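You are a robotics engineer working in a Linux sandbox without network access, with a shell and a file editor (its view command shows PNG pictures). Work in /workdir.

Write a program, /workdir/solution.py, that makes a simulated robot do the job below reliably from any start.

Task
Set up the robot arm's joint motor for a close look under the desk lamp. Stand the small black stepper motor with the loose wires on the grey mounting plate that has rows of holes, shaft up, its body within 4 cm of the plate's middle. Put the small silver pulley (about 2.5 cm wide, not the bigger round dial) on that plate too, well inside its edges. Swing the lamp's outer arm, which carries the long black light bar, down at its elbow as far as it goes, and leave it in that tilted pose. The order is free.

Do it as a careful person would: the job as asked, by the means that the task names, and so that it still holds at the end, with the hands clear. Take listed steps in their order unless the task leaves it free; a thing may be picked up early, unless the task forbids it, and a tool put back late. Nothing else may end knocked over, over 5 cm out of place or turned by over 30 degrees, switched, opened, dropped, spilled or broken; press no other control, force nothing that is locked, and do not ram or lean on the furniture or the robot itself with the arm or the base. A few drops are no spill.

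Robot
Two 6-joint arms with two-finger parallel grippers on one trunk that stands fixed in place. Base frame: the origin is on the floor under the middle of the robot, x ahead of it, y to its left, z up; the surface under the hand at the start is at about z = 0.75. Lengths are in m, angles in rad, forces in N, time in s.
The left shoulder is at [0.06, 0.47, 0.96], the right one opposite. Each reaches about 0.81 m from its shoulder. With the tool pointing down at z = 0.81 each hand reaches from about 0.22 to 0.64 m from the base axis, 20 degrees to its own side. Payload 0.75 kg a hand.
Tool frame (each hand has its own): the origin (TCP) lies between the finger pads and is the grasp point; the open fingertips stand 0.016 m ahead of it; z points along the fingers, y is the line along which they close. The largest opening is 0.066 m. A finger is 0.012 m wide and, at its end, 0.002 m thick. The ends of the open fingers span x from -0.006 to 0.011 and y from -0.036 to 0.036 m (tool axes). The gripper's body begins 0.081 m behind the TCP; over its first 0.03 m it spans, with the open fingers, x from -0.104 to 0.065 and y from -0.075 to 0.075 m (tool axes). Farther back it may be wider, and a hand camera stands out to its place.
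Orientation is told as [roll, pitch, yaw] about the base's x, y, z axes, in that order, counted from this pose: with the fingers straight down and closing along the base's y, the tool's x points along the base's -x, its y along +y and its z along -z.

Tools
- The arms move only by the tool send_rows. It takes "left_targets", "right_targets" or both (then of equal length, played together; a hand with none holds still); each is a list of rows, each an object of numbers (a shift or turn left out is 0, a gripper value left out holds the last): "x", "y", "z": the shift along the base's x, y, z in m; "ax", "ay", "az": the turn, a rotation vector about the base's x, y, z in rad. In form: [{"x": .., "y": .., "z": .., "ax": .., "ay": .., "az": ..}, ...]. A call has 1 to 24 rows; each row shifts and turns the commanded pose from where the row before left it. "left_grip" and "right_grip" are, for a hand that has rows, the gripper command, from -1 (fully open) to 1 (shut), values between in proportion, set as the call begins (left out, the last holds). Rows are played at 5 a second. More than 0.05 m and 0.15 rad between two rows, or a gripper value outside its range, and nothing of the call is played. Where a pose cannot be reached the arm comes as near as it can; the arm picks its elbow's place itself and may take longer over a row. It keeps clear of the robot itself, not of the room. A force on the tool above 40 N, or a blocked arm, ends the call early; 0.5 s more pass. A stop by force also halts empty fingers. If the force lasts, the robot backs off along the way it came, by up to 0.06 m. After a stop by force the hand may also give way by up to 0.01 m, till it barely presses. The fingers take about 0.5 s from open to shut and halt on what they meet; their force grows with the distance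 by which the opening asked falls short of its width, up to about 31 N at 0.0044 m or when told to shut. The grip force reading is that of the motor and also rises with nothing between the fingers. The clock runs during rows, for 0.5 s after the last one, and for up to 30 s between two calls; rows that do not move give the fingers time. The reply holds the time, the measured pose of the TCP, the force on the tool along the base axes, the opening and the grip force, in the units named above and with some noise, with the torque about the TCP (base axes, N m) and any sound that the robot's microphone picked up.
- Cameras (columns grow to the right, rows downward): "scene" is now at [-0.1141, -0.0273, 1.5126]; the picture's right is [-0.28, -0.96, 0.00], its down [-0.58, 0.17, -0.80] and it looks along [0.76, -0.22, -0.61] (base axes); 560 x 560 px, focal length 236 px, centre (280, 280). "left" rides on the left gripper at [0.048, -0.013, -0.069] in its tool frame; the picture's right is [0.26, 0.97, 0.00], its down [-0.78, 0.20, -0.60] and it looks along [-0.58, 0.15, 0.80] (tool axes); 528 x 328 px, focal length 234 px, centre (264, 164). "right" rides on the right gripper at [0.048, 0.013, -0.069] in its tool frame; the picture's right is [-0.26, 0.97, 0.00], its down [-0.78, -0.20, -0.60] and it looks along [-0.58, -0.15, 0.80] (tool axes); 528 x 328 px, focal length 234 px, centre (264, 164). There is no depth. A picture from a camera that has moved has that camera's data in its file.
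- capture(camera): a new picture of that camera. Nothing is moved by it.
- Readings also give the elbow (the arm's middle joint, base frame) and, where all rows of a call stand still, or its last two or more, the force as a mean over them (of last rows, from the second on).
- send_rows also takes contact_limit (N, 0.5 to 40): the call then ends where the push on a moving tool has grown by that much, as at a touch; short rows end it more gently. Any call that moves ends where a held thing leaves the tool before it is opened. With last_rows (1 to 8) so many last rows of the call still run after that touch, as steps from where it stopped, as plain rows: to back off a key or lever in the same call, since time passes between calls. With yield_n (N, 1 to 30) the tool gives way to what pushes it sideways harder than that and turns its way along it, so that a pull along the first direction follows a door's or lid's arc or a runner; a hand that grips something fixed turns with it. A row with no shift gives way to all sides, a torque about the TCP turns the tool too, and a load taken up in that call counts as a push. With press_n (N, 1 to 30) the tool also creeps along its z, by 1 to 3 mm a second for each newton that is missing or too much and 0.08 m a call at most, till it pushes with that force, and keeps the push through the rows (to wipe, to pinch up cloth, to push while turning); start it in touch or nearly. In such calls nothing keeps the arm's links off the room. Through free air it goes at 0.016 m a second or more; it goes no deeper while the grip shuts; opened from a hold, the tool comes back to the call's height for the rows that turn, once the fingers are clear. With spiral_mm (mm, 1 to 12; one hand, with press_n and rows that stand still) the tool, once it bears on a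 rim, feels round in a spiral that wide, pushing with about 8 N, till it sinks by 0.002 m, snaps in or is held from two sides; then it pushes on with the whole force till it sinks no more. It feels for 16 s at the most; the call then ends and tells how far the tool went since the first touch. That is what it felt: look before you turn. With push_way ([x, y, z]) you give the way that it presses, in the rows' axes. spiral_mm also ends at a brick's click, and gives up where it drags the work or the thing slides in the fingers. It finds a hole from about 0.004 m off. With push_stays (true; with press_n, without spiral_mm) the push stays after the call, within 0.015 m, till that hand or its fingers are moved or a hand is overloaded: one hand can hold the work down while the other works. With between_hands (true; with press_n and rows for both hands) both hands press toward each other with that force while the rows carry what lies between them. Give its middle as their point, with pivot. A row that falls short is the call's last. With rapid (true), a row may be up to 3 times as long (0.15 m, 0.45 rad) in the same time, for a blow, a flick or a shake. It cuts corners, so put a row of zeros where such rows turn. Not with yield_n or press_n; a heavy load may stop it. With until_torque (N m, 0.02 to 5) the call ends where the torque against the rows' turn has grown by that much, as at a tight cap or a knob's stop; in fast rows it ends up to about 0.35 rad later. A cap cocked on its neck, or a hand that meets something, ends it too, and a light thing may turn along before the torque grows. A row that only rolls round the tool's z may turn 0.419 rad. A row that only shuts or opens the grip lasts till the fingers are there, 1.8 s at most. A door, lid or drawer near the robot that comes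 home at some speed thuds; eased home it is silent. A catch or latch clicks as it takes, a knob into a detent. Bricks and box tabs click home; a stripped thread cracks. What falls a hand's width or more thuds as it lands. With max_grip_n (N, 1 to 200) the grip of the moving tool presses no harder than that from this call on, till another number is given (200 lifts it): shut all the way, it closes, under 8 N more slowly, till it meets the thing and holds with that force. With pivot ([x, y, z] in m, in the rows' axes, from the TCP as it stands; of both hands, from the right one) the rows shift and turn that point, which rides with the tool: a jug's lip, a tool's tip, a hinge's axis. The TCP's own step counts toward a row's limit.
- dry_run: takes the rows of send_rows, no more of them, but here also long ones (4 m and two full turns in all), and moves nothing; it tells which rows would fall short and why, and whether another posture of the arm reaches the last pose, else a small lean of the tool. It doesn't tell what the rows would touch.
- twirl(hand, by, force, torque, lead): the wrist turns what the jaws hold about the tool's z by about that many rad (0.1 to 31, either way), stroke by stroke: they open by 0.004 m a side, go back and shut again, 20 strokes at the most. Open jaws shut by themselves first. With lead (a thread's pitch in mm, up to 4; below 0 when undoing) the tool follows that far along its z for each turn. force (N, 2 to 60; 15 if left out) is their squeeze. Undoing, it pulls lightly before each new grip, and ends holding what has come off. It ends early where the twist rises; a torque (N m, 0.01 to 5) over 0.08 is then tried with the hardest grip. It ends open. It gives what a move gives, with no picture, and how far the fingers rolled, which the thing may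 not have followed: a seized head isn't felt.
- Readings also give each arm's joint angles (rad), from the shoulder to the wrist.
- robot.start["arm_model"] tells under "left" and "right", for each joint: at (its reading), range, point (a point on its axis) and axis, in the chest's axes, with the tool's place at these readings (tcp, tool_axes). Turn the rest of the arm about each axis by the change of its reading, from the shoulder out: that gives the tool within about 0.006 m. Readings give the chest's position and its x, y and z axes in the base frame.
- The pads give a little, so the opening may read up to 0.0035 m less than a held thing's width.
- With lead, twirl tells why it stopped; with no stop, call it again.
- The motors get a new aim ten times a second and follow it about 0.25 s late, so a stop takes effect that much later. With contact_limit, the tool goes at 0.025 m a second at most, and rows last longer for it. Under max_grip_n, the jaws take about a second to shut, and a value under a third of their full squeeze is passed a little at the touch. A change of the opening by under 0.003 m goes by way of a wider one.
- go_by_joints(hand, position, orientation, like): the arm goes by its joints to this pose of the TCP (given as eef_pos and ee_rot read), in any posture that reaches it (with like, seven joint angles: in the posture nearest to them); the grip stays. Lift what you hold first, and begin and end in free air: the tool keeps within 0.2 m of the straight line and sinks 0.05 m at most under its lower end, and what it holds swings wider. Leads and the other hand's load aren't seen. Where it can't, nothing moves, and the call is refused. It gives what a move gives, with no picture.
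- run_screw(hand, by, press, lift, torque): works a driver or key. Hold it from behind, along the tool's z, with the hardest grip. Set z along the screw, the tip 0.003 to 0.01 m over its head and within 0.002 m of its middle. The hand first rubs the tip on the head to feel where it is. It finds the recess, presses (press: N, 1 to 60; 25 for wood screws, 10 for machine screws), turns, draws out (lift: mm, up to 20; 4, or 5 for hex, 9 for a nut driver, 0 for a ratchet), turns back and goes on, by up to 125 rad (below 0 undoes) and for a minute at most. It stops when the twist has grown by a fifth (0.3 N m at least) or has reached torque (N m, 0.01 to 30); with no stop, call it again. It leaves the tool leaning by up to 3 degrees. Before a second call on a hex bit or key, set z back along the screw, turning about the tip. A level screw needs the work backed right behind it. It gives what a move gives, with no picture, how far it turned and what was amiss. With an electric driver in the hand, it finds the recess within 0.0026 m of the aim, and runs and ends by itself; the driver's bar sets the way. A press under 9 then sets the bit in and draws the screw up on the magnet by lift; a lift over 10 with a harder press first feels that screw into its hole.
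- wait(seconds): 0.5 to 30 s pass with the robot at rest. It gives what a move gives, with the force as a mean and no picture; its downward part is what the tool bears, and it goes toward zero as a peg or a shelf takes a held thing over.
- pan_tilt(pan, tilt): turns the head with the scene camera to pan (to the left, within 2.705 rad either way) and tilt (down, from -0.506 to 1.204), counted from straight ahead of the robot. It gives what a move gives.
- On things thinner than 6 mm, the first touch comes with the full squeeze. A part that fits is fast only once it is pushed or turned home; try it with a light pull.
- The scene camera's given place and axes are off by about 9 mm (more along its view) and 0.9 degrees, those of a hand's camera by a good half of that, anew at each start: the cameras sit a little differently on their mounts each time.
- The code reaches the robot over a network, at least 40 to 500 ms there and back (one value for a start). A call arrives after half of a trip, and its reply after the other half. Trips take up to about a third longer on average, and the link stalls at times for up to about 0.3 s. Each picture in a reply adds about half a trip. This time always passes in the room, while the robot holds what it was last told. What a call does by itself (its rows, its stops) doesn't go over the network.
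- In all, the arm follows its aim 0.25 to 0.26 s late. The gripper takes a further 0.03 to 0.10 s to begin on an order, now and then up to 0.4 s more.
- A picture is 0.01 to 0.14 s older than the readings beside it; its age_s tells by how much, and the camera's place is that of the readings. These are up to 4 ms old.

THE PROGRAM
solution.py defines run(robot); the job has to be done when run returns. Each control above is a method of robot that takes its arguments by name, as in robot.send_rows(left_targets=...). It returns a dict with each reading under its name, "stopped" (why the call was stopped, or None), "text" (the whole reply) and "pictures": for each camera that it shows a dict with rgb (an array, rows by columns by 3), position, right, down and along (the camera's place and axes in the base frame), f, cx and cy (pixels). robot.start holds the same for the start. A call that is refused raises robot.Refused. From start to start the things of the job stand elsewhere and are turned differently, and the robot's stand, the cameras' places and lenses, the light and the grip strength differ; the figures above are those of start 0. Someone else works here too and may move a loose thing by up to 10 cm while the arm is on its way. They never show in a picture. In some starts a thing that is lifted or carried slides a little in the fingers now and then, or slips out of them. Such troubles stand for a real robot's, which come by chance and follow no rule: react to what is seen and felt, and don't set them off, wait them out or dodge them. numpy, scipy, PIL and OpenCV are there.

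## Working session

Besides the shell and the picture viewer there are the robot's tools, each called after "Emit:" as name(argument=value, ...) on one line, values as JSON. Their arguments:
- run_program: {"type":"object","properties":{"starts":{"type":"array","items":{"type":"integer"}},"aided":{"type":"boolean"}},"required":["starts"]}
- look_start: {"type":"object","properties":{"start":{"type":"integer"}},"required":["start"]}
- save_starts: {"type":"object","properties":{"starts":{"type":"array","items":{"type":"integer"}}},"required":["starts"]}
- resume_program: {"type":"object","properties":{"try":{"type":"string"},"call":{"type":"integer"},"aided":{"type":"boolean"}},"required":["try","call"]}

Start 0 reads:
t: 0.0
left_eef_pos: [0.3008, 0.47, 1.1583]
left_ee_rot: [-0.002, 0.005, 0.0]
left_force: [0.0, -0.9, 0.6]
left_moment: [-0.01, 0.05, -0.03]
left_opening: 0.0661
left_grip_force: 0.0
left_joint angles: [0.0, -0.337, 0.0, 1.583, 0.002, 1.901, -0.002]
left_elbow: [0.0162, 0.4704, 1.2625]
right_eef_pos: [0.3007, -0.47, 1.1584]
right_ee_rot: [0.0, 0.006, -0.004]
right_force: [-0.2, -0.3, -0.5]
right_moment: [-0.05, 0.0, -0.03]
right_opening: 0.0658
right_grip_force: 0.0
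right_joint angles: [0.0, -0.337, 0.0, 1.583, 0.0, 1.899, 0.002]
right_elbow: [0.0189, -0.4702, 1.2625]
chest position: [-0.0002, 0.0001, 0.9599]
chest axes: [[1.0, 0.0, 0.0], [0.0, 1.0, 0.0], [0.0, 0.0, 1.0]]
head pan, tilt: [-0.286, 0.651]
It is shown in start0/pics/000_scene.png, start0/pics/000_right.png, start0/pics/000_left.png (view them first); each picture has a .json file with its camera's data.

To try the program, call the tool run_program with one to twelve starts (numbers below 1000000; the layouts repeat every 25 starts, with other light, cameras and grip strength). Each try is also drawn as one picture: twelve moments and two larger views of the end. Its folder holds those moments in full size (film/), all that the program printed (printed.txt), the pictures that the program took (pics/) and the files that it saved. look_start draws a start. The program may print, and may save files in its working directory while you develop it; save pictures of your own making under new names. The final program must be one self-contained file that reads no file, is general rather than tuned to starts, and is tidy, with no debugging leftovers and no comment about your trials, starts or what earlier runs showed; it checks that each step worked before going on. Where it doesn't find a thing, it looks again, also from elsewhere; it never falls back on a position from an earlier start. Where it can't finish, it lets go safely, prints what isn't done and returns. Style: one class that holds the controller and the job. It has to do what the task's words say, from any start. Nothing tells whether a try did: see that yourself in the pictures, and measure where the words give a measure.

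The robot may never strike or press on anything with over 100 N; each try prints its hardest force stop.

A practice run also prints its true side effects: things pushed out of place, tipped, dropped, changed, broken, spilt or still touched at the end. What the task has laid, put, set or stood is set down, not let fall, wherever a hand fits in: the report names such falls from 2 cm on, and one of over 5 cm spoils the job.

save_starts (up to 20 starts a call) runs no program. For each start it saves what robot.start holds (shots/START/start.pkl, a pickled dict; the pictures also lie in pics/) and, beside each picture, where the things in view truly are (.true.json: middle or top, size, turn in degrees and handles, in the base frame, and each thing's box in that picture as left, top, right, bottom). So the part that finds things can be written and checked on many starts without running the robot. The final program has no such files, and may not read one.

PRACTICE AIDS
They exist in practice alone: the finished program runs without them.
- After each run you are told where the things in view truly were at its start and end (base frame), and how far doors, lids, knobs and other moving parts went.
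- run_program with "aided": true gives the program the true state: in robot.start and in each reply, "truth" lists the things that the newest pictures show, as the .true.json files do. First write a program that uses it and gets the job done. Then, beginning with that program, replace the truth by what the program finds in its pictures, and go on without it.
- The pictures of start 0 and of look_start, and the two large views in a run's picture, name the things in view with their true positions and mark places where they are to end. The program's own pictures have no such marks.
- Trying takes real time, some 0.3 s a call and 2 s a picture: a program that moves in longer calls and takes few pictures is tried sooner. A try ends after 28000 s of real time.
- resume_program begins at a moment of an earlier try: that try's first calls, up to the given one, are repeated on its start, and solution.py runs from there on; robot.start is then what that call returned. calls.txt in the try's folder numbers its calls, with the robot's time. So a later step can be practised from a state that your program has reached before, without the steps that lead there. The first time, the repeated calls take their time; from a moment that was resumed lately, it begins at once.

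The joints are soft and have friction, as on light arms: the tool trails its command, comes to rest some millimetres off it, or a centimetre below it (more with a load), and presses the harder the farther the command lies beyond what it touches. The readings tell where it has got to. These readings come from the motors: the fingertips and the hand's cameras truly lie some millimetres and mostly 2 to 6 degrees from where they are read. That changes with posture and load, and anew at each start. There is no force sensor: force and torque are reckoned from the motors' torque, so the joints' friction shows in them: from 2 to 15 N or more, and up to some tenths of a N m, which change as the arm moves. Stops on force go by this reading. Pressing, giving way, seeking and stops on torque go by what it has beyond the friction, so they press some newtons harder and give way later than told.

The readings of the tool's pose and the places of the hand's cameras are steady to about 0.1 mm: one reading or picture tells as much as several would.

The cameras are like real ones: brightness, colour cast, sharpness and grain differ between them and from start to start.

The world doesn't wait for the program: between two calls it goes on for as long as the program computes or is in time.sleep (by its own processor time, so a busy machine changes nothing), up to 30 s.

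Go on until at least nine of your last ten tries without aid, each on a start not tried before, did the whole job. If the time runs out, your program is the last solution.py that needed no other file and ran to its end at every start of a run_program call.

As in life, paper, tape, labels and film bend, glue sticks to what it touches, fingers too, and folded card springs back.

```bash
cd /workdir; ls -laR . | head -50; cat start0/pics/*.json; nproc; free -g; python3 -c "import cv2, scipy, numpy; print(cv2.__version__, scipy.__version__, numpy.__version__)"; pip list 2>/dev/null
```

```text
.:
total 16
drwxr-xr-x  4 agent agent 4096 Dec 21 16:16 .
drwxr-xr-x 22 root  root  4096 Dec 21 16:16 ..
drwxr-xr-x  2 agent agent 4096 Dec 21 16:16 pics
drwxr-xr-x  3 agent agent 4096 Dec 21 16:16 start0

./pics:
total 8
drwxr-xr-x 2 agent agent 4096 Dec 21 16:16 .
drwxr-xr-x 4 agent agent 4096 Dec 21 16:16 ..

./start0:
total 12
drwxr-xr-x 3 agent agent 4096 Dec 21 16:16 .
drwxr-xr-x 4 agent agent 4096 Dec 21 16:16 ..
drwxr-xr-x 2 agent agent 4096 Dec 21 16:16 pics

./start0/pics:
total 888
drwxr-xr-x 2 agent agent   4096 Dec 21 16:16 .
drwxr-xr-x 3 agent agent   4096 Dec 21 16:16 ..
-rw-r--r-- 1 agent agent    197 Jan  1  1970 000_left.json
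-rw-r--r-- 1 agent agent 209431 Jan  1  1970 000_left.png
-rw-r--r-- 1 agent agent    200 Jan  1  1970 000_right.json
-rw-r--r-- 1 agent agent 247451 Jan  1  1970 000_right.png
-rw-r--r-- 1 agent agent    197 Jan  1  1970 000_scene.json
-rw-r--r-- 1 agent agent 423475 Jan  1  1970 000_scene.png
{"position": [0.2531, 0.4568, 1.2282], "right": [-0.2561, 0.9667, 0.0014], "down": [0.7786, 0.2054, 0.5929], "along": [0.5729, 0.153, -0.8052], "f": 234.5, "cx": 264.0, "cy": 164.0, "age_s": 0.036}{"position": [0.2536, -0.4569, 1.2289], "right": [0.2583, 0.9661, -0.0012], "down": [0.7781, -0.2073, 0.593], "along": [0.5726, -0.1541, -0.8053], "f": 234.5, "cx": 264.0, "cy": 164.0, "age_s": 0.023}{"position": [-0.1141, -0.0273, 1.5126], "right": [-0.2819, -0.9594, 0.0], "down": [-0.582, 0.171, -0.795], "along": [0.7628, -0.2241, -0.6066], "f": 236.3, "cx": 280.0, "cy": 280.0, "age_s": 0.03}2
               total        used        free      shared  buff/cache   available
Mem:               3           0           3           0           0           3
Swap:              0           0           0
4.12.0 1.16.1 2.3.5
```

View /workdir/start0/pics/000_scene.png

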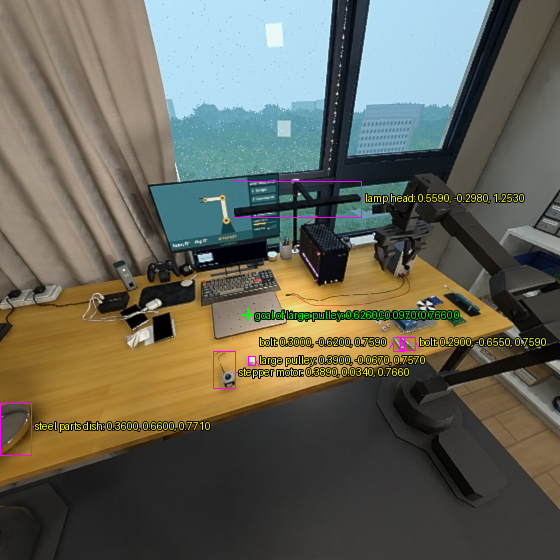

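View /workdir/start0/pics/000_right.png

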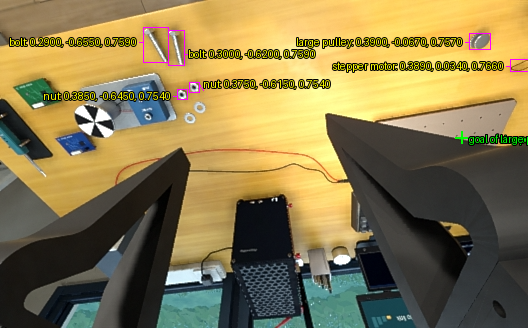

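View /workdir/start0/pics/000_left.png

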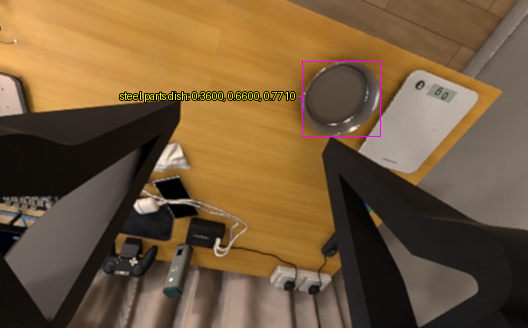

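Emit:
save_starts(starts=[0,1,2,3,4,5,6,7,8,9,10,11,12,13,14,15,16,17,18,19])

```text
shots/0: start.pkl, pics/000_scene.true.json, pics/000_right.true.json, pics/000_left.true.json
shots/1: start.pkl, pics/000_scene.true.json, pics/000_right.true.json, pics/000_left.true.json
shots/2: start.pkl, pics/000_scene.true.json, pics/000_right.true.json, pics/000_left.true.json
shots/3: start.pkl, pics/000_scene.true.json, pics/000_right.true.json, pics/000_left.true.json
shots/4: start.pkl, pics/000_scene.true.json, pics/000_right.true.json, pics/000_left.true.json
shots/5: start.pkl, pics/000_scene.true.json, pics/000_right.true.json, pics/000_left.true.json
shots/6: start.pkl, pics/000_scene.true.json, pics/000_right.true.json, pics/000_left.true.json
shots/7: start.pkl, pics/000_scene.true.json, pics/000_right.true.json, pics/000_left.true.json
shots/8: start.pkl, pics/000_scene.true.json, pics/000_right.true.json, pics/000_left.true.json
shots/9: start.pkl, pics/000_scene.true.json, pics/000_right.true.json, pics/000_left.true.json
shots/10: start.pkl, pics/000_scene.true.json, pics/000_right.true.json, pics/000_left.true.json
shots/11: start.pkl, pics/000_scene.true.json, pics/000_right.true.json, pics/000_left.true.json
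shots/12: start.pkl, pics/000_scene.true.json, pics/000_right.true.json, pics/000_left.true.json
shots/13: start.pkl, pics/000_scene.true.json, pics/000_right.true.json, pics/000_left.true.json
shots/14: start.pkl, pics/000_scene.true.json, pics/000_right.true.json, pics/000_left.true.json
shots/15: start.pkl, pics/000_scene.true.json, pics/000_right.true.json, pics/000_left.true.json
shots/16: start.pkl, pics/000_scene.true.json, pics/000_right.true.json, pics/000_left.true.json
shots/17: start.pkl, pics/000_scene.true.json, pics/000_right.true.json, pics/000_left.true.json
shots/18: start.pkl, pics/000_scene.true.json, pics/000_right.true.json, pics/000_left.true.json
shots/19: start.pkl, pics/000_scene.true.json, pics/000_right.true.json, pics/000_left.true.json
```

Emit:
look_start(start=1)

```text
t: 0.0
left_eef_pos: [0.3006, 0.4697, 1.1575]
left_ee_rot: [0.0, 0.009, 0.002]
left_force: [0.7, 0.9, 0.7]
left_moment: [0.03, -0.06, 0.01]
left_opening: 0.0658
left_grip_force: 0.0
left_joint angles: [0.002, -0.335, 0.0, 1.587, 0.0, 1.901, 0.002]
left_elbow: [0.0189, 0.4711, 1.2624]
right_eef_pos: [0.3002, -0.4704, 1.1582]
right_ee_rot: [-0.001, 0.006, 0.0]
right_force: [-0.2, -0.3, -0.4]
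right_moment: [0.04, 0.02, -0.01]
right_opening: 0.0658
right_grip_force: 0.0
right_joint angles: [0.002, -0.337, 0.0, 1.585, -0.003, 1.901, -0.002]
right_elbow: [0.017, -0.4716, 1.2618]
chest position: [-0.0001, 0.0001, 0.9601]
chest axes: [[1.0, 0.0, 0.0], [0.0, 1.0, 0.0], [0.0, 0.0, 1.0]]
head pan, tilt: [-0.274, 0.721]
pictures: runs/002_start1/pics/000_scene.png, runs/002_start1/pics/000_right.png, runs/002_start1/pics/000_left.png
```

```bash
cd /workdir; cat shots/0/pics/000_scene.true.json; echo; cat shots/0/pics/000_right.true.json; echo; python3 -c "
import pickle
d=pickle.load(open('shots/0/start.pkl','rb'))
for k,v in d.items():
    if k=='pictures':
        for c,p in v.items(): print(c,{a:(b if a!='rgb' else b.shape) for a,b in p.items()})
    else: print(k,':',v)
"
```

```text
{"time_s": 0.0, "things": [{"name": "stepper motor", "centre": [0.389, 0.034, 0.766], "size": [0.153, 0.061, 0.032], "yaw": 1.0, "tilt": 0, "foot_top_z": [0.75, 0.781], "box": [213, 351, 235, 388]}, {"name": "mounting plate", "top": [0.626, -0.097, 0.766], "size": [0.264, 0.175], "yaw": -90.0}, {"name": "large pulley", "centre": [0.39, -0.067, 0.757], "size": [0.025, 0.025, 0.015], "yaw": 114.0, "tilt": 0, "foot_top_z": [0.75, 0.765], "box": [248, 356, 255, 365]}, {"name": "lamp head", "centre": [0.559, -0.298, 1.253], "handles": [[0.538, -0.229, 1.251]], "moves": "turns", "axis": [0.0, -1.0, 0.0], "pivot": [0.756, -0.349, 1.258], "now": -25.0, "shut_open": [-25.0, 25.0], "box": [233, 181, 361, 217]}, {"name": "bolt", "centre": [0.3, -0.62, 0.759], "size": [0.058, 0.02, 0.017], "yaw": -10.0, "tilt": 0, "foot_top_z": [0.75, 0.767], "box": [393, 337, 404, 351]}, {"name": "nut", "centre": [0.375, -0.615, 0.754], "size": [0.019, 0.016, 0.008], "yaw": -90.0, "tilt": 0, "foot_top_z": [0.75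, 0.758]}, {"name": "bolt", "centre": [0.29, -0.655, 0.759], "size": [0.058, 0.02, 0.017], "yaw": 7.0, "tilt": 0, "foot_top_z": [0.75, 0.767], "box": [400, 337, 415, 350]}, {"name": "steel parts dish", "centre": [0.36, 0.66, 0.771], "size": [0.15, 0.146, 0.042], "yaw": -90.0, "tilt": 0, "foot_top_z": [0.75, 0.792], "box": [0, 403, 31, 455]}, {"name": "nut", "centre": [0.385, -0.645, 0.754], "size": [0.019, 0.016, 0.008], "yaw": -70.0, "tilt": 0, "foot_top_z": [0.75, 0.758]}]}
{"time_s": 0.0, "things": [{"name": "stepper motor", "centre": [0.389, 0.034, 0.766], "size": [0.153, 0.061, 0.032], "yaw": 1.0, "tilt": 0, "foot_top_z": [0.75, 0.781], "box": [510, 59, 528, 71]}, {"name": "mounting plate", "top": [0.626, -0.097, 0.766], "size": [0.264, 0.175], "yaw": -90.0}, {"name": "large pulley", "centre": [0.39, -0.067, 0.757], "size": [0.025, 0.025, 0.015], "yaw": 114.0, "tilt": 0, "foot_top_z": [0.75, 0.765], "box": [469, 33, 490, 49]}, {"name": "lamp head", "centre": [0.559, -0.298, 1.253], "handles": [[0.538, -0.229, 1.251]], "moves": "turns", "axis": [0.0, -1.0, 0.0], "pivot": [0.756, -0.349, 1.258], "now": -25.0, "shut_open": [-25.0, 25.0]}, {"name": "bolt", "centre": [0.3, -0.62, 0.759], "size": [0.058, 0.02, 0.017], "yaw": -10.0, "tilt": 0, "foot_top_z": [0.75, 0.767], "box": [168, 30, 184, 65]}, {"name": "nut", "centre": [0.375, -0.615, 0.754], "size": [0.019, 0.016, 0.008], "yaw": -90.0, "tilt": 0, "foot_top_z": [0.75, 0.758], "box": [189, 82, 199, 92]}, {"name": "bolt", "centre": [0.29, -0.655, 0.759], "size": [0.058, 0.02, 0.017], "yaw": 7.0, "tilt": 0, "foot_top_z": [0.75, 0.767], "box": [143, 27, 168, 62]}, {"name": "steel parts dish", "centre": [0.36, 0.66, 0.771], "size": [0.15, 0.146, 0.042], "yaw": -90.0, "tilt": 0, "foot_top_z": [0.75, 0.792]}, {"name": "nut",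 "centre": [0.385, -0.645, 0.754], "size": [0.019, 0.016, 0.008], "yaw": -70.0, "tilt": 0, "foot_top_z": [0.75, 0.758], "box": [177, 89, 187, 99]}]}
stopped : None
text : t: 0.0
left_eef_pos: [0.3008, 0.47, 1.1583]
left_ee_rot: [-0.002, 0.005, 0.0]
left_force: [0.0, -0.9, 0.6]
left_moment: [-0.01, 0.05, -0.03]
left_opening: 0.0661
left_grip_force: 0.0
left_joint angles: [0.0, -0.337, 0.0, 1.583, 0.002, 1.901, -0.002]
left_elbow: [0.0162, 0.4704, 1.2625]
right_eef_pos: [0.3007, -0.47, 1.1584]
right_ee_rot: [0.0, 0.006, -0.004]
right_force: [-0.2, -0.3, -0.5]
right_moment: [-0.05, 0.0, -0.03]
right_opening: 0.0658
right_grip_force: 0.0
right_joint angles: [0.0, -0.337, 0.0, 1.583, 0.0, 1.899, 0.002]
right_elbow: [0.0189, -0.4702, 1.2625]
chest position: [-0.0002, 0.0001, 0.9599]
chest axes: [[1.0, 0.0, 0.0], [0.0, 1.0, 0.0], [0.0, 0.0, 1.0]]
head pan, tilt: [-0.286, 0.651]
t : 0.0
left_eef_pos : [0.3008, 0.47, 1.1583]
left_ee_rot : [-0.002, 0.005, 0.0]
left_force : [0.0, -0.9, 0.6]
left_moment : [-0.01, 0.05, -0.03]
left_opening : 0.0661
left_grip_force : 0.0
left_joint angles : [0.0, -0.337, 0.0, 1.583, 0.002, 1.901, -0.002]
left_elbow : [0.0162, 0.4704, 1.2625]
right_eef_pos : [0.3007, -0.47, 1.1584]
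right_ee_rot : [0.0, 0.006, -0.004]
right_force : [-0.2, -0.3, -0.5]
right_moment : [-0.05, 0.0, -0.03]
right_opening : 0.0658
right_grip_force : 0.0
right_joint angles : [0.0, -0.337, 0.0, 1.583, 0.0, 1.899, 0.002]
right_elbow : [0.0189, -0.4702, 1.2625]
chest position : [-0.0002, 0.0001, 0.9599]
chest axes : [[1.0, 0.0, 0.0], [0.0, 1.0, 0.0], [0.0, 0.0, 1.0]]
head pan, tilt : [-0.286, 0.651]
scene {'position': array([-0.1141, -0.0273,  1.5126]), 'right': array([-0.2819, -0.9594,  0.    ]), 'down': array([-0.582,  0.171, -0.795]), 'along': array([ 0.7628, -0.2241, -0.6066]), 'f': 236.3, 'cx': 280.0, 'cy': 280.0, 'age_s': 0.03, 'rgb': (560, 560, 3)}
right {'position': array([ 0.2536, -0.4569,  1.2289]), 'right': array([ 0.2583,  0.9661, -0.0012]), 'down': array([ 0.7781, -0.2073,  0.593 ]), 'along': array([ 0.5726, -0.1541, -0.8053]), 'f': 234.5, 'cx': 264.0, 'cy': 164.0, 'age_s': 0.023, 'rgb': (328, 528, 3)}
left {'position': array([0.2531, 0.4568, 1.2282]), 'right': array([-0.2561,  0.9667,  0.0014]), 'down': array([0.7786, 0.2054, 0.5929]), 'along': array([ 0.5729,  0.153 , -0.8052]), 'f': 234.5, 'cx': 264.0, 'cy': 164.0, 'age_s': 0.036, 'rgb': (328, 528, 3)}
arm_model : {'left': {'at': [-0.0007, -0.3365, 0.0, 1.58371, 0.00105, 1.89979, -0.00105], 'range': [[-3.05433, 3.05433], [-1.81514, 1.22173], [0.0, 0.0], [0.03491, 3.10669], [-3.05433, 3.05433], [-1.8326, 2.19911], [-3.05433, 3.05433]], 'point': [[0.06, 0.47, -0.048], [0.06, 0.47, 0.0], [0.06, 0.47, 0.0], [0.0172, 0.47, 0.3028], [0.2068, 0.4701, 0.3664], [0.3016, 0.4702, 0.3982], [0.301, 0.4701, 0.2935]], 'axis': [[0.0, 0.0, -1.0], [-0.0007, 1.0, 0.0], [0.0, 0.0, 0.0], [-0.0007, 1.0, 0.0], [-0.9481, -0.0007, -0.318], [-0.0004, 1.0, -0.001], [0.0055, 0.001, 1.0]], 'slides': [False, False, False, False, False, False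, False], 'tcp': [0.3006, 0.47, 0.1985], 'tool_axes': [[-1.0, 0.0, 0.0047], [0.0, 1.0, -0.001], [-0.0047, -0.001, -1.0]]}, 'right': {'at': [-0.00035, -0.33615, 0.0, 1.58336, -0.00087, 1.89962, 0.00122], 'range': [[-3.05433, 3.05433], [-1.81514, 1.22173], [0.0, 0.0], [0.03491, 3.10669], [-3.05433, 3.05433], [-1.8326, 2.19911], [-3.05433, 3.05433]], 'point': [[0.06, -0.47, -0.0481], [0.06, -0.47, 0.0], [0.06, -0.47, 0.0], [0.0173, -0.47, 0.3029], [0.2069, -0.4701, 0.3664], [0.3017, -0.4701, 0.3982], [0.3011, -0.4702, 0.2935]], 'axis': [[0.0, 0.0, 1.0], [0.0004, 1.0, 0.0], [0.0, 0.0, 0.0], [0.0004, 1.0, 0.0], [0.9481, -0.0003, 0.3179], [0.0006, 1.0, -0.0008], [-0.0053, -0.0008, -1.0]], 'slides': [False, False, False, False, False, False, False], 'tcp': [0.3007, -0.4702, 0.1985], 'tool_axes': [[-1.0, 0.0027, 0.0045], [0.0027, 1.0, -0.0008], [-0.0045, -0.0008, -1.0]]}}
```

View /workdir/runs/002_start1/pics/000_scene.png

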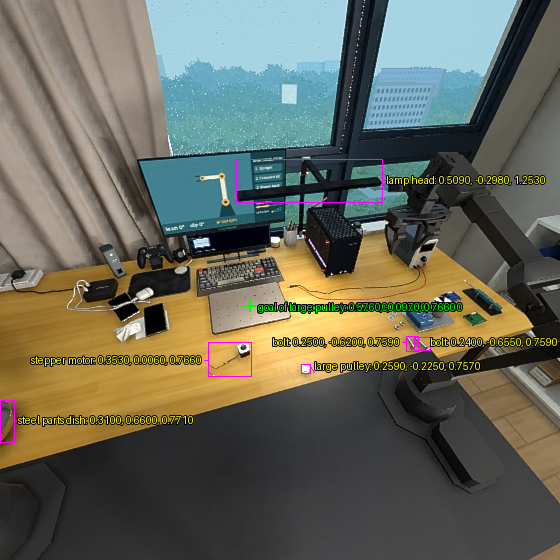

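Emit:
save_starts(starts=[20,21,22,23,24])

```text
shots/20: start.pkl, pics/000_scene.true.json, pics/000_right.true.json, pics/000_left.true.json
shots/21: start.pkl, pics/000_scene.true.json, pics/000_right.true.json, pics/000_left.true.json
shots/22: start.pkl, pics/000_scene.true.json, pics/000_right.true.json, pics/000_left.true.json
shots/23: start.pkl, pics/000_scene.true.json, pics/000_right.true.json, pics/000_left.true.json
shots/24: start.pkl, pics/000_scene.true.json, pics/000_right.true.json, pics/000_left.true.json
```

```bash
cd /workdir; python3 -c "
import json,pickle
for s in range(25):
    t=json.load(open(f'shots/{s}/pics/000_scene.true.json'))['things']
    d=pickle.load(open(f'shots/{s}/start.pkl','rb'))
    T={x['name']:x for x in t}
    m=T['stepper motor'];p=T['mounting plate'];u=T['large pulley'];l=T['lamp head']
    print(s,'M',m['centre'],m['yaw'],m['tilt'],m['size'],'| P',p['top'],p['yaw'],'| U',u['centre'],u['tilt'],'| L',l['pivot'],l['axis'],l['now'],l['handles'])
for s in range(25):
    d=pickle.load(open(f'shots/{s}/start.pkl','rb'))
    t=json.load(open(f'shots/{s}/pics/000_scene.true.json'))['things']
    print(s,d['head pan, tilt'],d['pictures']['scene']['position'],d['pictures']['scene']['f'],d['pictures']['left']['f'],d['pictures']['right']['f'],d['left_eef_pos'],d['right_eef_pos'],sorted(set(x['name'] for x in t)))
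"
```

```text
0 M [0.389, 0.034, 0.766] 1.0 0 [0.153, 0.061, 0.032] | P [0.626, -0.097, 0.766] -90.0 | U [0.39, -0.067, 0.757] 0 | L [0.756, -0.349, 1.258] [0.0, -1.0, 0.0] -25.0 [[0.538, -0.229, 1.251]]
1 M [0.353, 0.006, 0.766] 100.0 0 [0.153, 0.061, 0.032] | P [0.576, -0.097, 0.766] -90.0 | U [0.259, -0.225, 0.757] 0 | L [0.706, -0.349, 1.258] [0.0, -1.0, 0.0] -25.0 [[0.488, -0.229, 1.251]]
2 M [0.355, 0.112, 0.766] -84.0 0 [0.153, 0.061, 0.032] | P [0.626, -0.097, 0.766] -90.0 | U [0.367, -0.226, 0.757] 0 | L [0.756, -0.349, 1.258] [0.0, -1.0, 0.0] -25.0 [[0.538, -0.229, 1.251]]
3 M [0.365, 0.202, 0.766] 110.0 0 [0.153, 0.061, 0.032] | P [0.626, -0.097, 0.766] -90.0 | U [0.465, -0.265, 0.757] 0 | L [0.756, -0.349, 1.258] [0.0, -1.0, 0.0] -25.0 [[0.538, -0.229, 1.251]]
4 M [0.308, 0.104, 0.766] -150.0 0 [0.153, 0.061, 0.032] | P [0.626, -0.147, 0.766] -90.0 | U [0.388, -0.268, 0.757] 0 | L [0.756, -0.399, 1.258] [0.0, -1.0, 0.0] -25.0 [[0.538, -0.279, 1.251]]
5 M [0.326, 0.137, 0.766] 73.0 0 [0.153, 0.061, 0.032] | P [0.626, -0.097, 0.766] -90.0 | U [0.345, -0.177, 0.757] 0 | L [0.756, -0.349, 1.258] [0.0, -1.0, 0.0] -25.0 [[0.538, -0.229, 1.251]]
6 M [0.244, 0.054, 0.766] -98.0 0 [0.153, 0.061, 0.032] | P [0.576, -0.097, 0.766] -90.0 | U [0.246, -0.109, 0.757] 0 | L [0.706, -0.349, 1.258] [0.0, -1.0, 0.0] -25.0 [[0.488, -0.229, 1.251]]
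7 M [0.424, 0.133, 0.766] -46.0 0 [0.153, 0.061, 0.032] | P [0.626, -0.097, 0.766] -90.0 | U [0.447, -0.283, 0.757] 0 | L [0.756, -0.349, 1.258] [0.0, -1.0, 0.0] -25.0 [[0.538, -0.229, 1.251]]
8 M [0.325, 0.075, 0.766] -66.0 0 [0.153, 0.061, 0.032] | P [0.626, -0.097, 0.766] -90.0 | U [0.481, -0.268, 0.757] 0 | L [0.756, -0.349, 1.258] [0.0, -1.0, 0.0] -25.0 [[0.538, -0.229, 1.251]]
9 M [0.372, -0.025, 0.766] 14.0 0 [0.153, 0.061, 0.032] | P [0.626, -0.147, 0.766] -90.0 | U [0.487, -0.308, 0.757] 0 | L [0.756, -0.399, 1.258] [0.0, -1.0, 0.0] -25.0 [[0.538, -0.279, 1.251]]
10 M [0.444, 0.139, 0.766] -37.0 0 [0.153, 0.061, 0.032] | P [0.626, -0.097, 0.766] -90.0 | U [0.404, -0.161, 0.757] 0 | L [0.756, -0.349, 1.258] [0.0, -1.0, 0.0] -25.0 [[0.538, -0.229, 1.251]]
11 M [0.445, 0.166, 0.766] 44.0 0 [0.153, 0.061, 0.032] | P [0.626, -0.097, 0.766] -90.0 | U [0.336, -0.301, 0.757] 0 | L [0.756, -0.349, 1.258] [0.0, -1.0, 0.0] -25.0 [[0.538, -0.229, 1.251]]
12 M [0.462, -0.043, 0.766] -85.0 0 [0.153, 0.061, 0.032] | P [0.626, -0.097, 0.766] -90.0 | U [0.367, -0.134, 0.757] 0 | L [0.756, -0.349, 1.258] [0.0, -1.0, 0.0] -25.0 [[0.538, -0.229, 1.251]]
13 M [0.416, 0.065, 0.766] -8.0 0 [0.153, 0.061, 0.032] | P [0.626, -0.097, 0.766] -90.0 | U [0.297, -0.174, 0.757] 0 | L [0.756, -0.349, 1.258] [0.0, -1.0, 0.0] -25.0 [[0.538, -0.229, 1.251]]
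14 M [0.323, 0.122, 0.766] -91.0 0 [0.153, 0.061, 0.032] | P [0.626, -0.097, 0.766] -90.0 | U [0.417, -0.316, 0.757] 0 | L [0.756, -0.349, 1.258] [0.0, -1.0, 0.0] -25.0 [[0.538, -0.229, 1.251]]
15 M [0.361, 0.102, 0.766] 154.0 0 [0.153, 0.061, 0.032] | P [0.676, -0.147, 0.766] -90.0 | U [0.533, -0.332, 0.757] 0 | L [0.806, -0.399, 1.258] [0.0, -1.0, 0.0] -25.0 [[0.588, -0.279, 1.251]]
16 M [0.378, 0.142, 0.766] -36.0 0 [0.153, 0.061, 0.032] | P [0.576, -0.097, 0.766] -90.0 | U [0.286, -0.281, 0.757] 0 | L [0.706, -0.349, 1.258] [0.0, -1.0, 0.0] -25.0 [[0.488, -0.229, 1.251]]
17 M [0.415, 0.042, 0.766] 153.0 0 [0.153, 0.061, 0.032] | P [0.626, -0.197, 0.766] -90.0 | U [0.404, -0.308, 0.757] 0 | L [0.756, -0.449, 1.258] [0.0, -1.0, 0.0] -25.0 [[0.538, -0.329, 1.251]]
18 M [0.336, 0.027, 0.766] -96.0 0 [0.153, 0.061, 0.032] | P [0.676, -0.147, 0.766] -90.0 | U [0.411, -0.214, 0.757] 0 | L [0.806, -0.399, 1.258] [0.0, -1.0, 0.0] -25.0 [[0.588, -0.279, 1.251]]
19 M [0.428, 0.082, 0.766] 110.0 0 [0.153, 0.061, 0.032] | P [0.626, -0.097, 0.766] -90.0 | U [0.477, -0.221, 0.757] 0 | L [0.756, -0.349, 1.258] [0.0, -1.0, 0.0] -25.0 [[0.538, -0.229, 1.251]]
20 M [0.427, 0.212, 0.766] 26.0 0 [0.153, 0.061, 0.032] | P [0.626, -0.097, 0.766] -90.0 | U [0.466, -0.165, 0.757] 0 | L [0.756, -0.349, 1.258] [0.0, -1.0, 0.0] -25.0 [[0.538, -0.229, 1.251]]
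21 M [0.441, 0.002, 0.766] -71.0 0 [0.153, 0.061, 0.032] | P [0.626, -0.097, 0.766] -90.0 | U [0.299, -0.157, 0.757] 0 | L [0.756, -0.349, 1.258] [0.0, -1.0, 0.0] -25.0 [[0.538, -0.229, 1.251]]
22 M [0.427, 0.219, 0.766] 56.0 0 [0.153, 0.061, 0.032] | P [0.626, -0.097, 0.766] -90.0 | U [0.433, -0.204, 0.757] 0 | L [0.756, -0.349, 1.258] [0.0, -1.0, 0.0] -25.0 [[0.538, -0.229, 1.251]]
23 M [0.353, -0.076, 0.766] -52.0 0 [0.153, 0.061, 0.032] | P [0.626, -0.097, 0.766] -90.0 | U [0.334, -0.268, 0.757] 0 | L [0.756, -0.349, 1.258] [0.0, -1.0, 0.0] -25.0 [[0.538, -0.229, 1.251]]
24 M [0.324, 0.057, 0.766] -6.0 0 [0.153, 0.061, 0.032] | P [0.626, -0.097, 0.766] -90.0 | U [0.405, -0.29, 0.757] 0 | L [0.756, -0.349, 1.258] [0.0, -1.0, 0.0] -25.0 [[0.538, -0.229, 1.251]]
0 [-0.286, 0.651] [-0.1141 -0.0273  1.5126] 236.3 234.5 234.5 [0.3008, 0.47, 1.1583] [0.3007, -0.47, 1.1584] ['bolt', 'lamp head', 'large pulley', 'mounting plate', 'nut', 'steel parts dish', 'stepper motor']
1 [-0.274, 0.721] [-0.1168 -0.0254  1.506 ] 253.1 234.5 234.5 [0.3006, 0.4697, 1.1575] [0.3002, -0.4704, 1.1582] ['bolt', 'lamp head', 'large pulley', 'mounting plate', 'nut', 'run switch', 'steel parts dish', 'stepper motor', 'upper door latch', 'washer']
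2 [-0.302, 0.768] [-0.1198 -0.0271  1.5015] 217.4 234.5 234.5 [0.3003, 0.4695, 1.1581] [0.3006, -0.4697, 1.1588] ['bolt', 'lamp head', 'large pulley', 'mounting plate', 'nut', 'steel parts dish', 'stepper motor']
3 [-0.169, 0.733] [-0.1152 -0.0157  1.5049] 257.7 234.5 234.5 [0.3004, 0.4705, 1.1578] [0.3006, -0.4703, 1.158] ['bolt', 'lamp head', 'large pulley', 'mounting plate', 'nut', 'run switch', 'steel parts dish', 'stepper motor']
4 [-0.113, 0.75] [-0.1153 -0.0105  1.5032] 234.5 234.5 234.5 [0.3002, 0.4699, 1.1579] [0.3004, -0.4696, 1.1581] ['bolt', 'lamp head', 'large pulley', 'mounting plate', 'steel parts dish', 'stepper motor']
5 [-0.211, 0.707] [-0.1147 -0.0197  1.5073] 290.3 234.5 234.5 [0.3001, 0.4702, 1.1583] [0.3005, -0.47, 1.1587] ['bolt', 'lamp head', 'large pulley', 'mounting plate', 'nut', 'run switch', 'steel parts dish', 'stepper motor']
6 [-0.258, 0.754] [-0.118  -0.0236  1.5029] 229.3 234.5 234.5 [0.3003, 0.4698, 1.1581] [0.3002, -0.4699, 1.1582] ['bolt', 'lamp head', 'large pulley', 'mounting plate', 'nut', 'steel parts dish', 'stepper motor', 'upper door latch', 'washer']
7 [-0.255, 0.654] [-0.1134 -0.0245  1.5123] 274.5 234.5 234.5 [0.3002, 0.4703, 1.1576] [0.3005, -0.4701, 1.1587] ['bolt', 'lamp head', 'large pulley', 'mounting plate', 'nut', 'run switch', 'steel parts dish', 'stepper motor']
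8 [-0.326, 0.71] [-0.1177 -0.0303  1.5069] 283.6 234.5 234.5 [0.3004, 0.4701, 1.158] [0.3006, -0.4697, 1.1585] ['bolt', 'lamp head', 'large pulley', 'mounting plate', 'nut', 'steel parts dish', 'stepper motor']
9 [-0.143, 0.686] [-0.1126 -0.0136  1.5093] 245.2 234.5 234.5 [0.3002, 0.4701, 1.1582] [0.3007, -0.4693, 1.1582] ['bolt', 'lamp head', 'large pulley', 'mounting plate', 'steel parts dish', 'stepper motor']
10 [-0.183, 0.716] [-0.1146 -0.0171  1.5064] 252.7 234.5 234.5 [0.2998, 0.4694, 1.1578] [0.3006, -0.4703, 1.1584] ['bolt', 'lamp head', 'large pulley', 'mounting plate', 'nut', 'steel parts dish', 'stepper motor']
11 [-0.216, 0.677] [-0.1136 -0.0206  1.51  ] 262.5 234.5 234.5 [0.3006, 0.4705, 1.158] [0.3007, -0.4697, 1.1581] ['bolt', 'lamp head', 'large pulley', 'mounting plate', 'nut', 'steel parts dish', 'stepper motor']
12 [-0.302, 0.696] [-0.1165 -0.0282  1.5081] 238.0 234.5 234.5 [0.3006, 0.4694, 1.1584] [0.3004, -0.4705, 1.1584] ['bolt', 'lamp head', 'large pulley', 'mounting plate', 'nut', 'steel parts dish', 'stepper motor']
13 [-0.26, 0.623] [-0.1123 -0.0253  1.5153] 217.4 234.5 234.5 [0.3004, 0.4702, 1.158] [0.3006, -0.4702, 1.1587] ['bolt', 'lamp head', 'large pulley', 'mounting plate', 'nut', 'run switch', 'steel parts dish', 'stepper motor']
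14 [-0.194, 0.695] [-0.1138 -0.0182  1.5083] 243.3 234.5 234.5 [0.3002, 0.4704, 1.1581] [0.3007, -0.4698, 1.1581] ['bolt', 'lamp head', 'large pulley', 'mounting plate', 'nut', 'steel parts dish', 'stepper motor']
15 [-0.017, 0.644] [-0.1099 -0.0017  1.5132] 216.7 234.5 234.5 [0.3003, 0.4701, 1.1581] [0.3007, -0.4696, 1.158] ['bolt', 'lamp head', 'large pulley', 'mounting plate', 'steel parts dish', 'stepper motor']
16 [-0.279, 0.672] [-0.1147 -0.0265  1.5107] 236.2 234.5 234.5 [0.3005, 0.4703, 1.1581] [0.3004, -0.4704, 1.1582] ['bolt', 'lamp head', 'large pulley', 'mounting plate', 'nut', 'steel parts dish', 'stepper motor', 'upper door latch', 'washer']
17 [-0.164, 0.686] [-0.1129 -0.0155  1.5093] 238.2 234.5 234.5 [0.3006, 0.4704, 1.1578] [0.3003, -0.4702, 1.1583] ['lamp head', 'large pulley', 'mounting plate', 'steel parts dish', 'stepper motor']
18 [-0.195, 0.682] [-0.1133 -0.0185  1.5095] 253.3 234.5 234.5 [0.3, 0.4705, 1.1582] [0.3008, -0.4696, 1.1583] ['bolt', 'lamp head', 'large pulley', 'mounting plate', 'steel parts dish', 'stepper motor']
19 [-0.257, 0.702] [-0.1155 -0.0241  1.5077] 247.0 234.5 234.5 [0.3002, 0.47, 1.1584] [0.3005, -0.4702, 1.1583] ['bolt', 'lamp head', 'large pulley', 'mounting plate', 'nut', 'steel parts dish', 'stepper motor']
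20 [-0.188, 0.735] [-0.1156 -0.0174  1.5047] 234.9 234.5 234.5 [0.3005, 0.4705, 1.1583] [0.3005, -0.4705, 1.1587] ['bolt', 'lamp head', 'large pulley', 'mounting plate', 'nut', 'steel parts dish', 'stepper motor', 'washer']
21 [-0.225, 0.595] [-0.1104 -0.0222  1.5181] 220.6 234.5 234.5 [0.3006, 0.4699, 1.1581] [0.301, -0.47, 1.1584] ['bolt', 'lamp head', 'large pulley', 'mounting plate', 'nut', 'steel parts dish', 'stepper motor', 'washer']
22 [-0.227, 0.75] [-0.1171 -0.0207  1.5032] 224.6 234.5 234.5 [0.3006, 0.4703, 1.1576] [0.3007, -0.4699, 1.1578] ['bolt', 'lamp head', 'large pulley', 'mounting plate', 'nut', 'steel parts dish', 'stepper motor', 'washer']
23 [-0.367, 0.686] [-0.118  -0.0341  1.5092] 281.5 234.5 234.5 [0.3, 0.47, 1.1582] [0.3008, -0.4702, 1.1588] ['bolt', 'lamp head', 'large pulley', 'mounting plate', 'nut', 'steel parts dish', 'stepper motor']
24 [-0.243, 0.698] [-0.115  -0.0227  1.508 ] 280.3 234.5 234.5 [0.3001, 0.4702, 1.1574] [0.3007, -0.4699, 1.159] ['bolt', 'lamp head', 'large pulley', 'mounting plate', 'nut', 'steel parts dish', 'stepper motor']
```

```bash
cd /workdir; mkdir -p v; python3 -c "
import pickle,cv2,numpy as np
def load(s): return pickle.load(open(f'shots/{s}/start.pkl','rb'))
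d=load(5)
im=d['pictures']['scene']['rgb']
c=im[130:440,150:480]
cv2.imwrite('v/a.png',cv2.resize(c[...,::-1],None,fx=4,fy=4,interpolation=cv2.INTER_CUBIC))
ims=[load(s)['pictures']['scene']['rgb'][110:450,110:450] for s in range(25)]
rows=[np.hstack(ims[i*5:i*5+5]) for i in range(5)]
cv2.imwrite('v/b.png',np.vstack(rows)[...,::-1])
"
```

```text
(no output)
```

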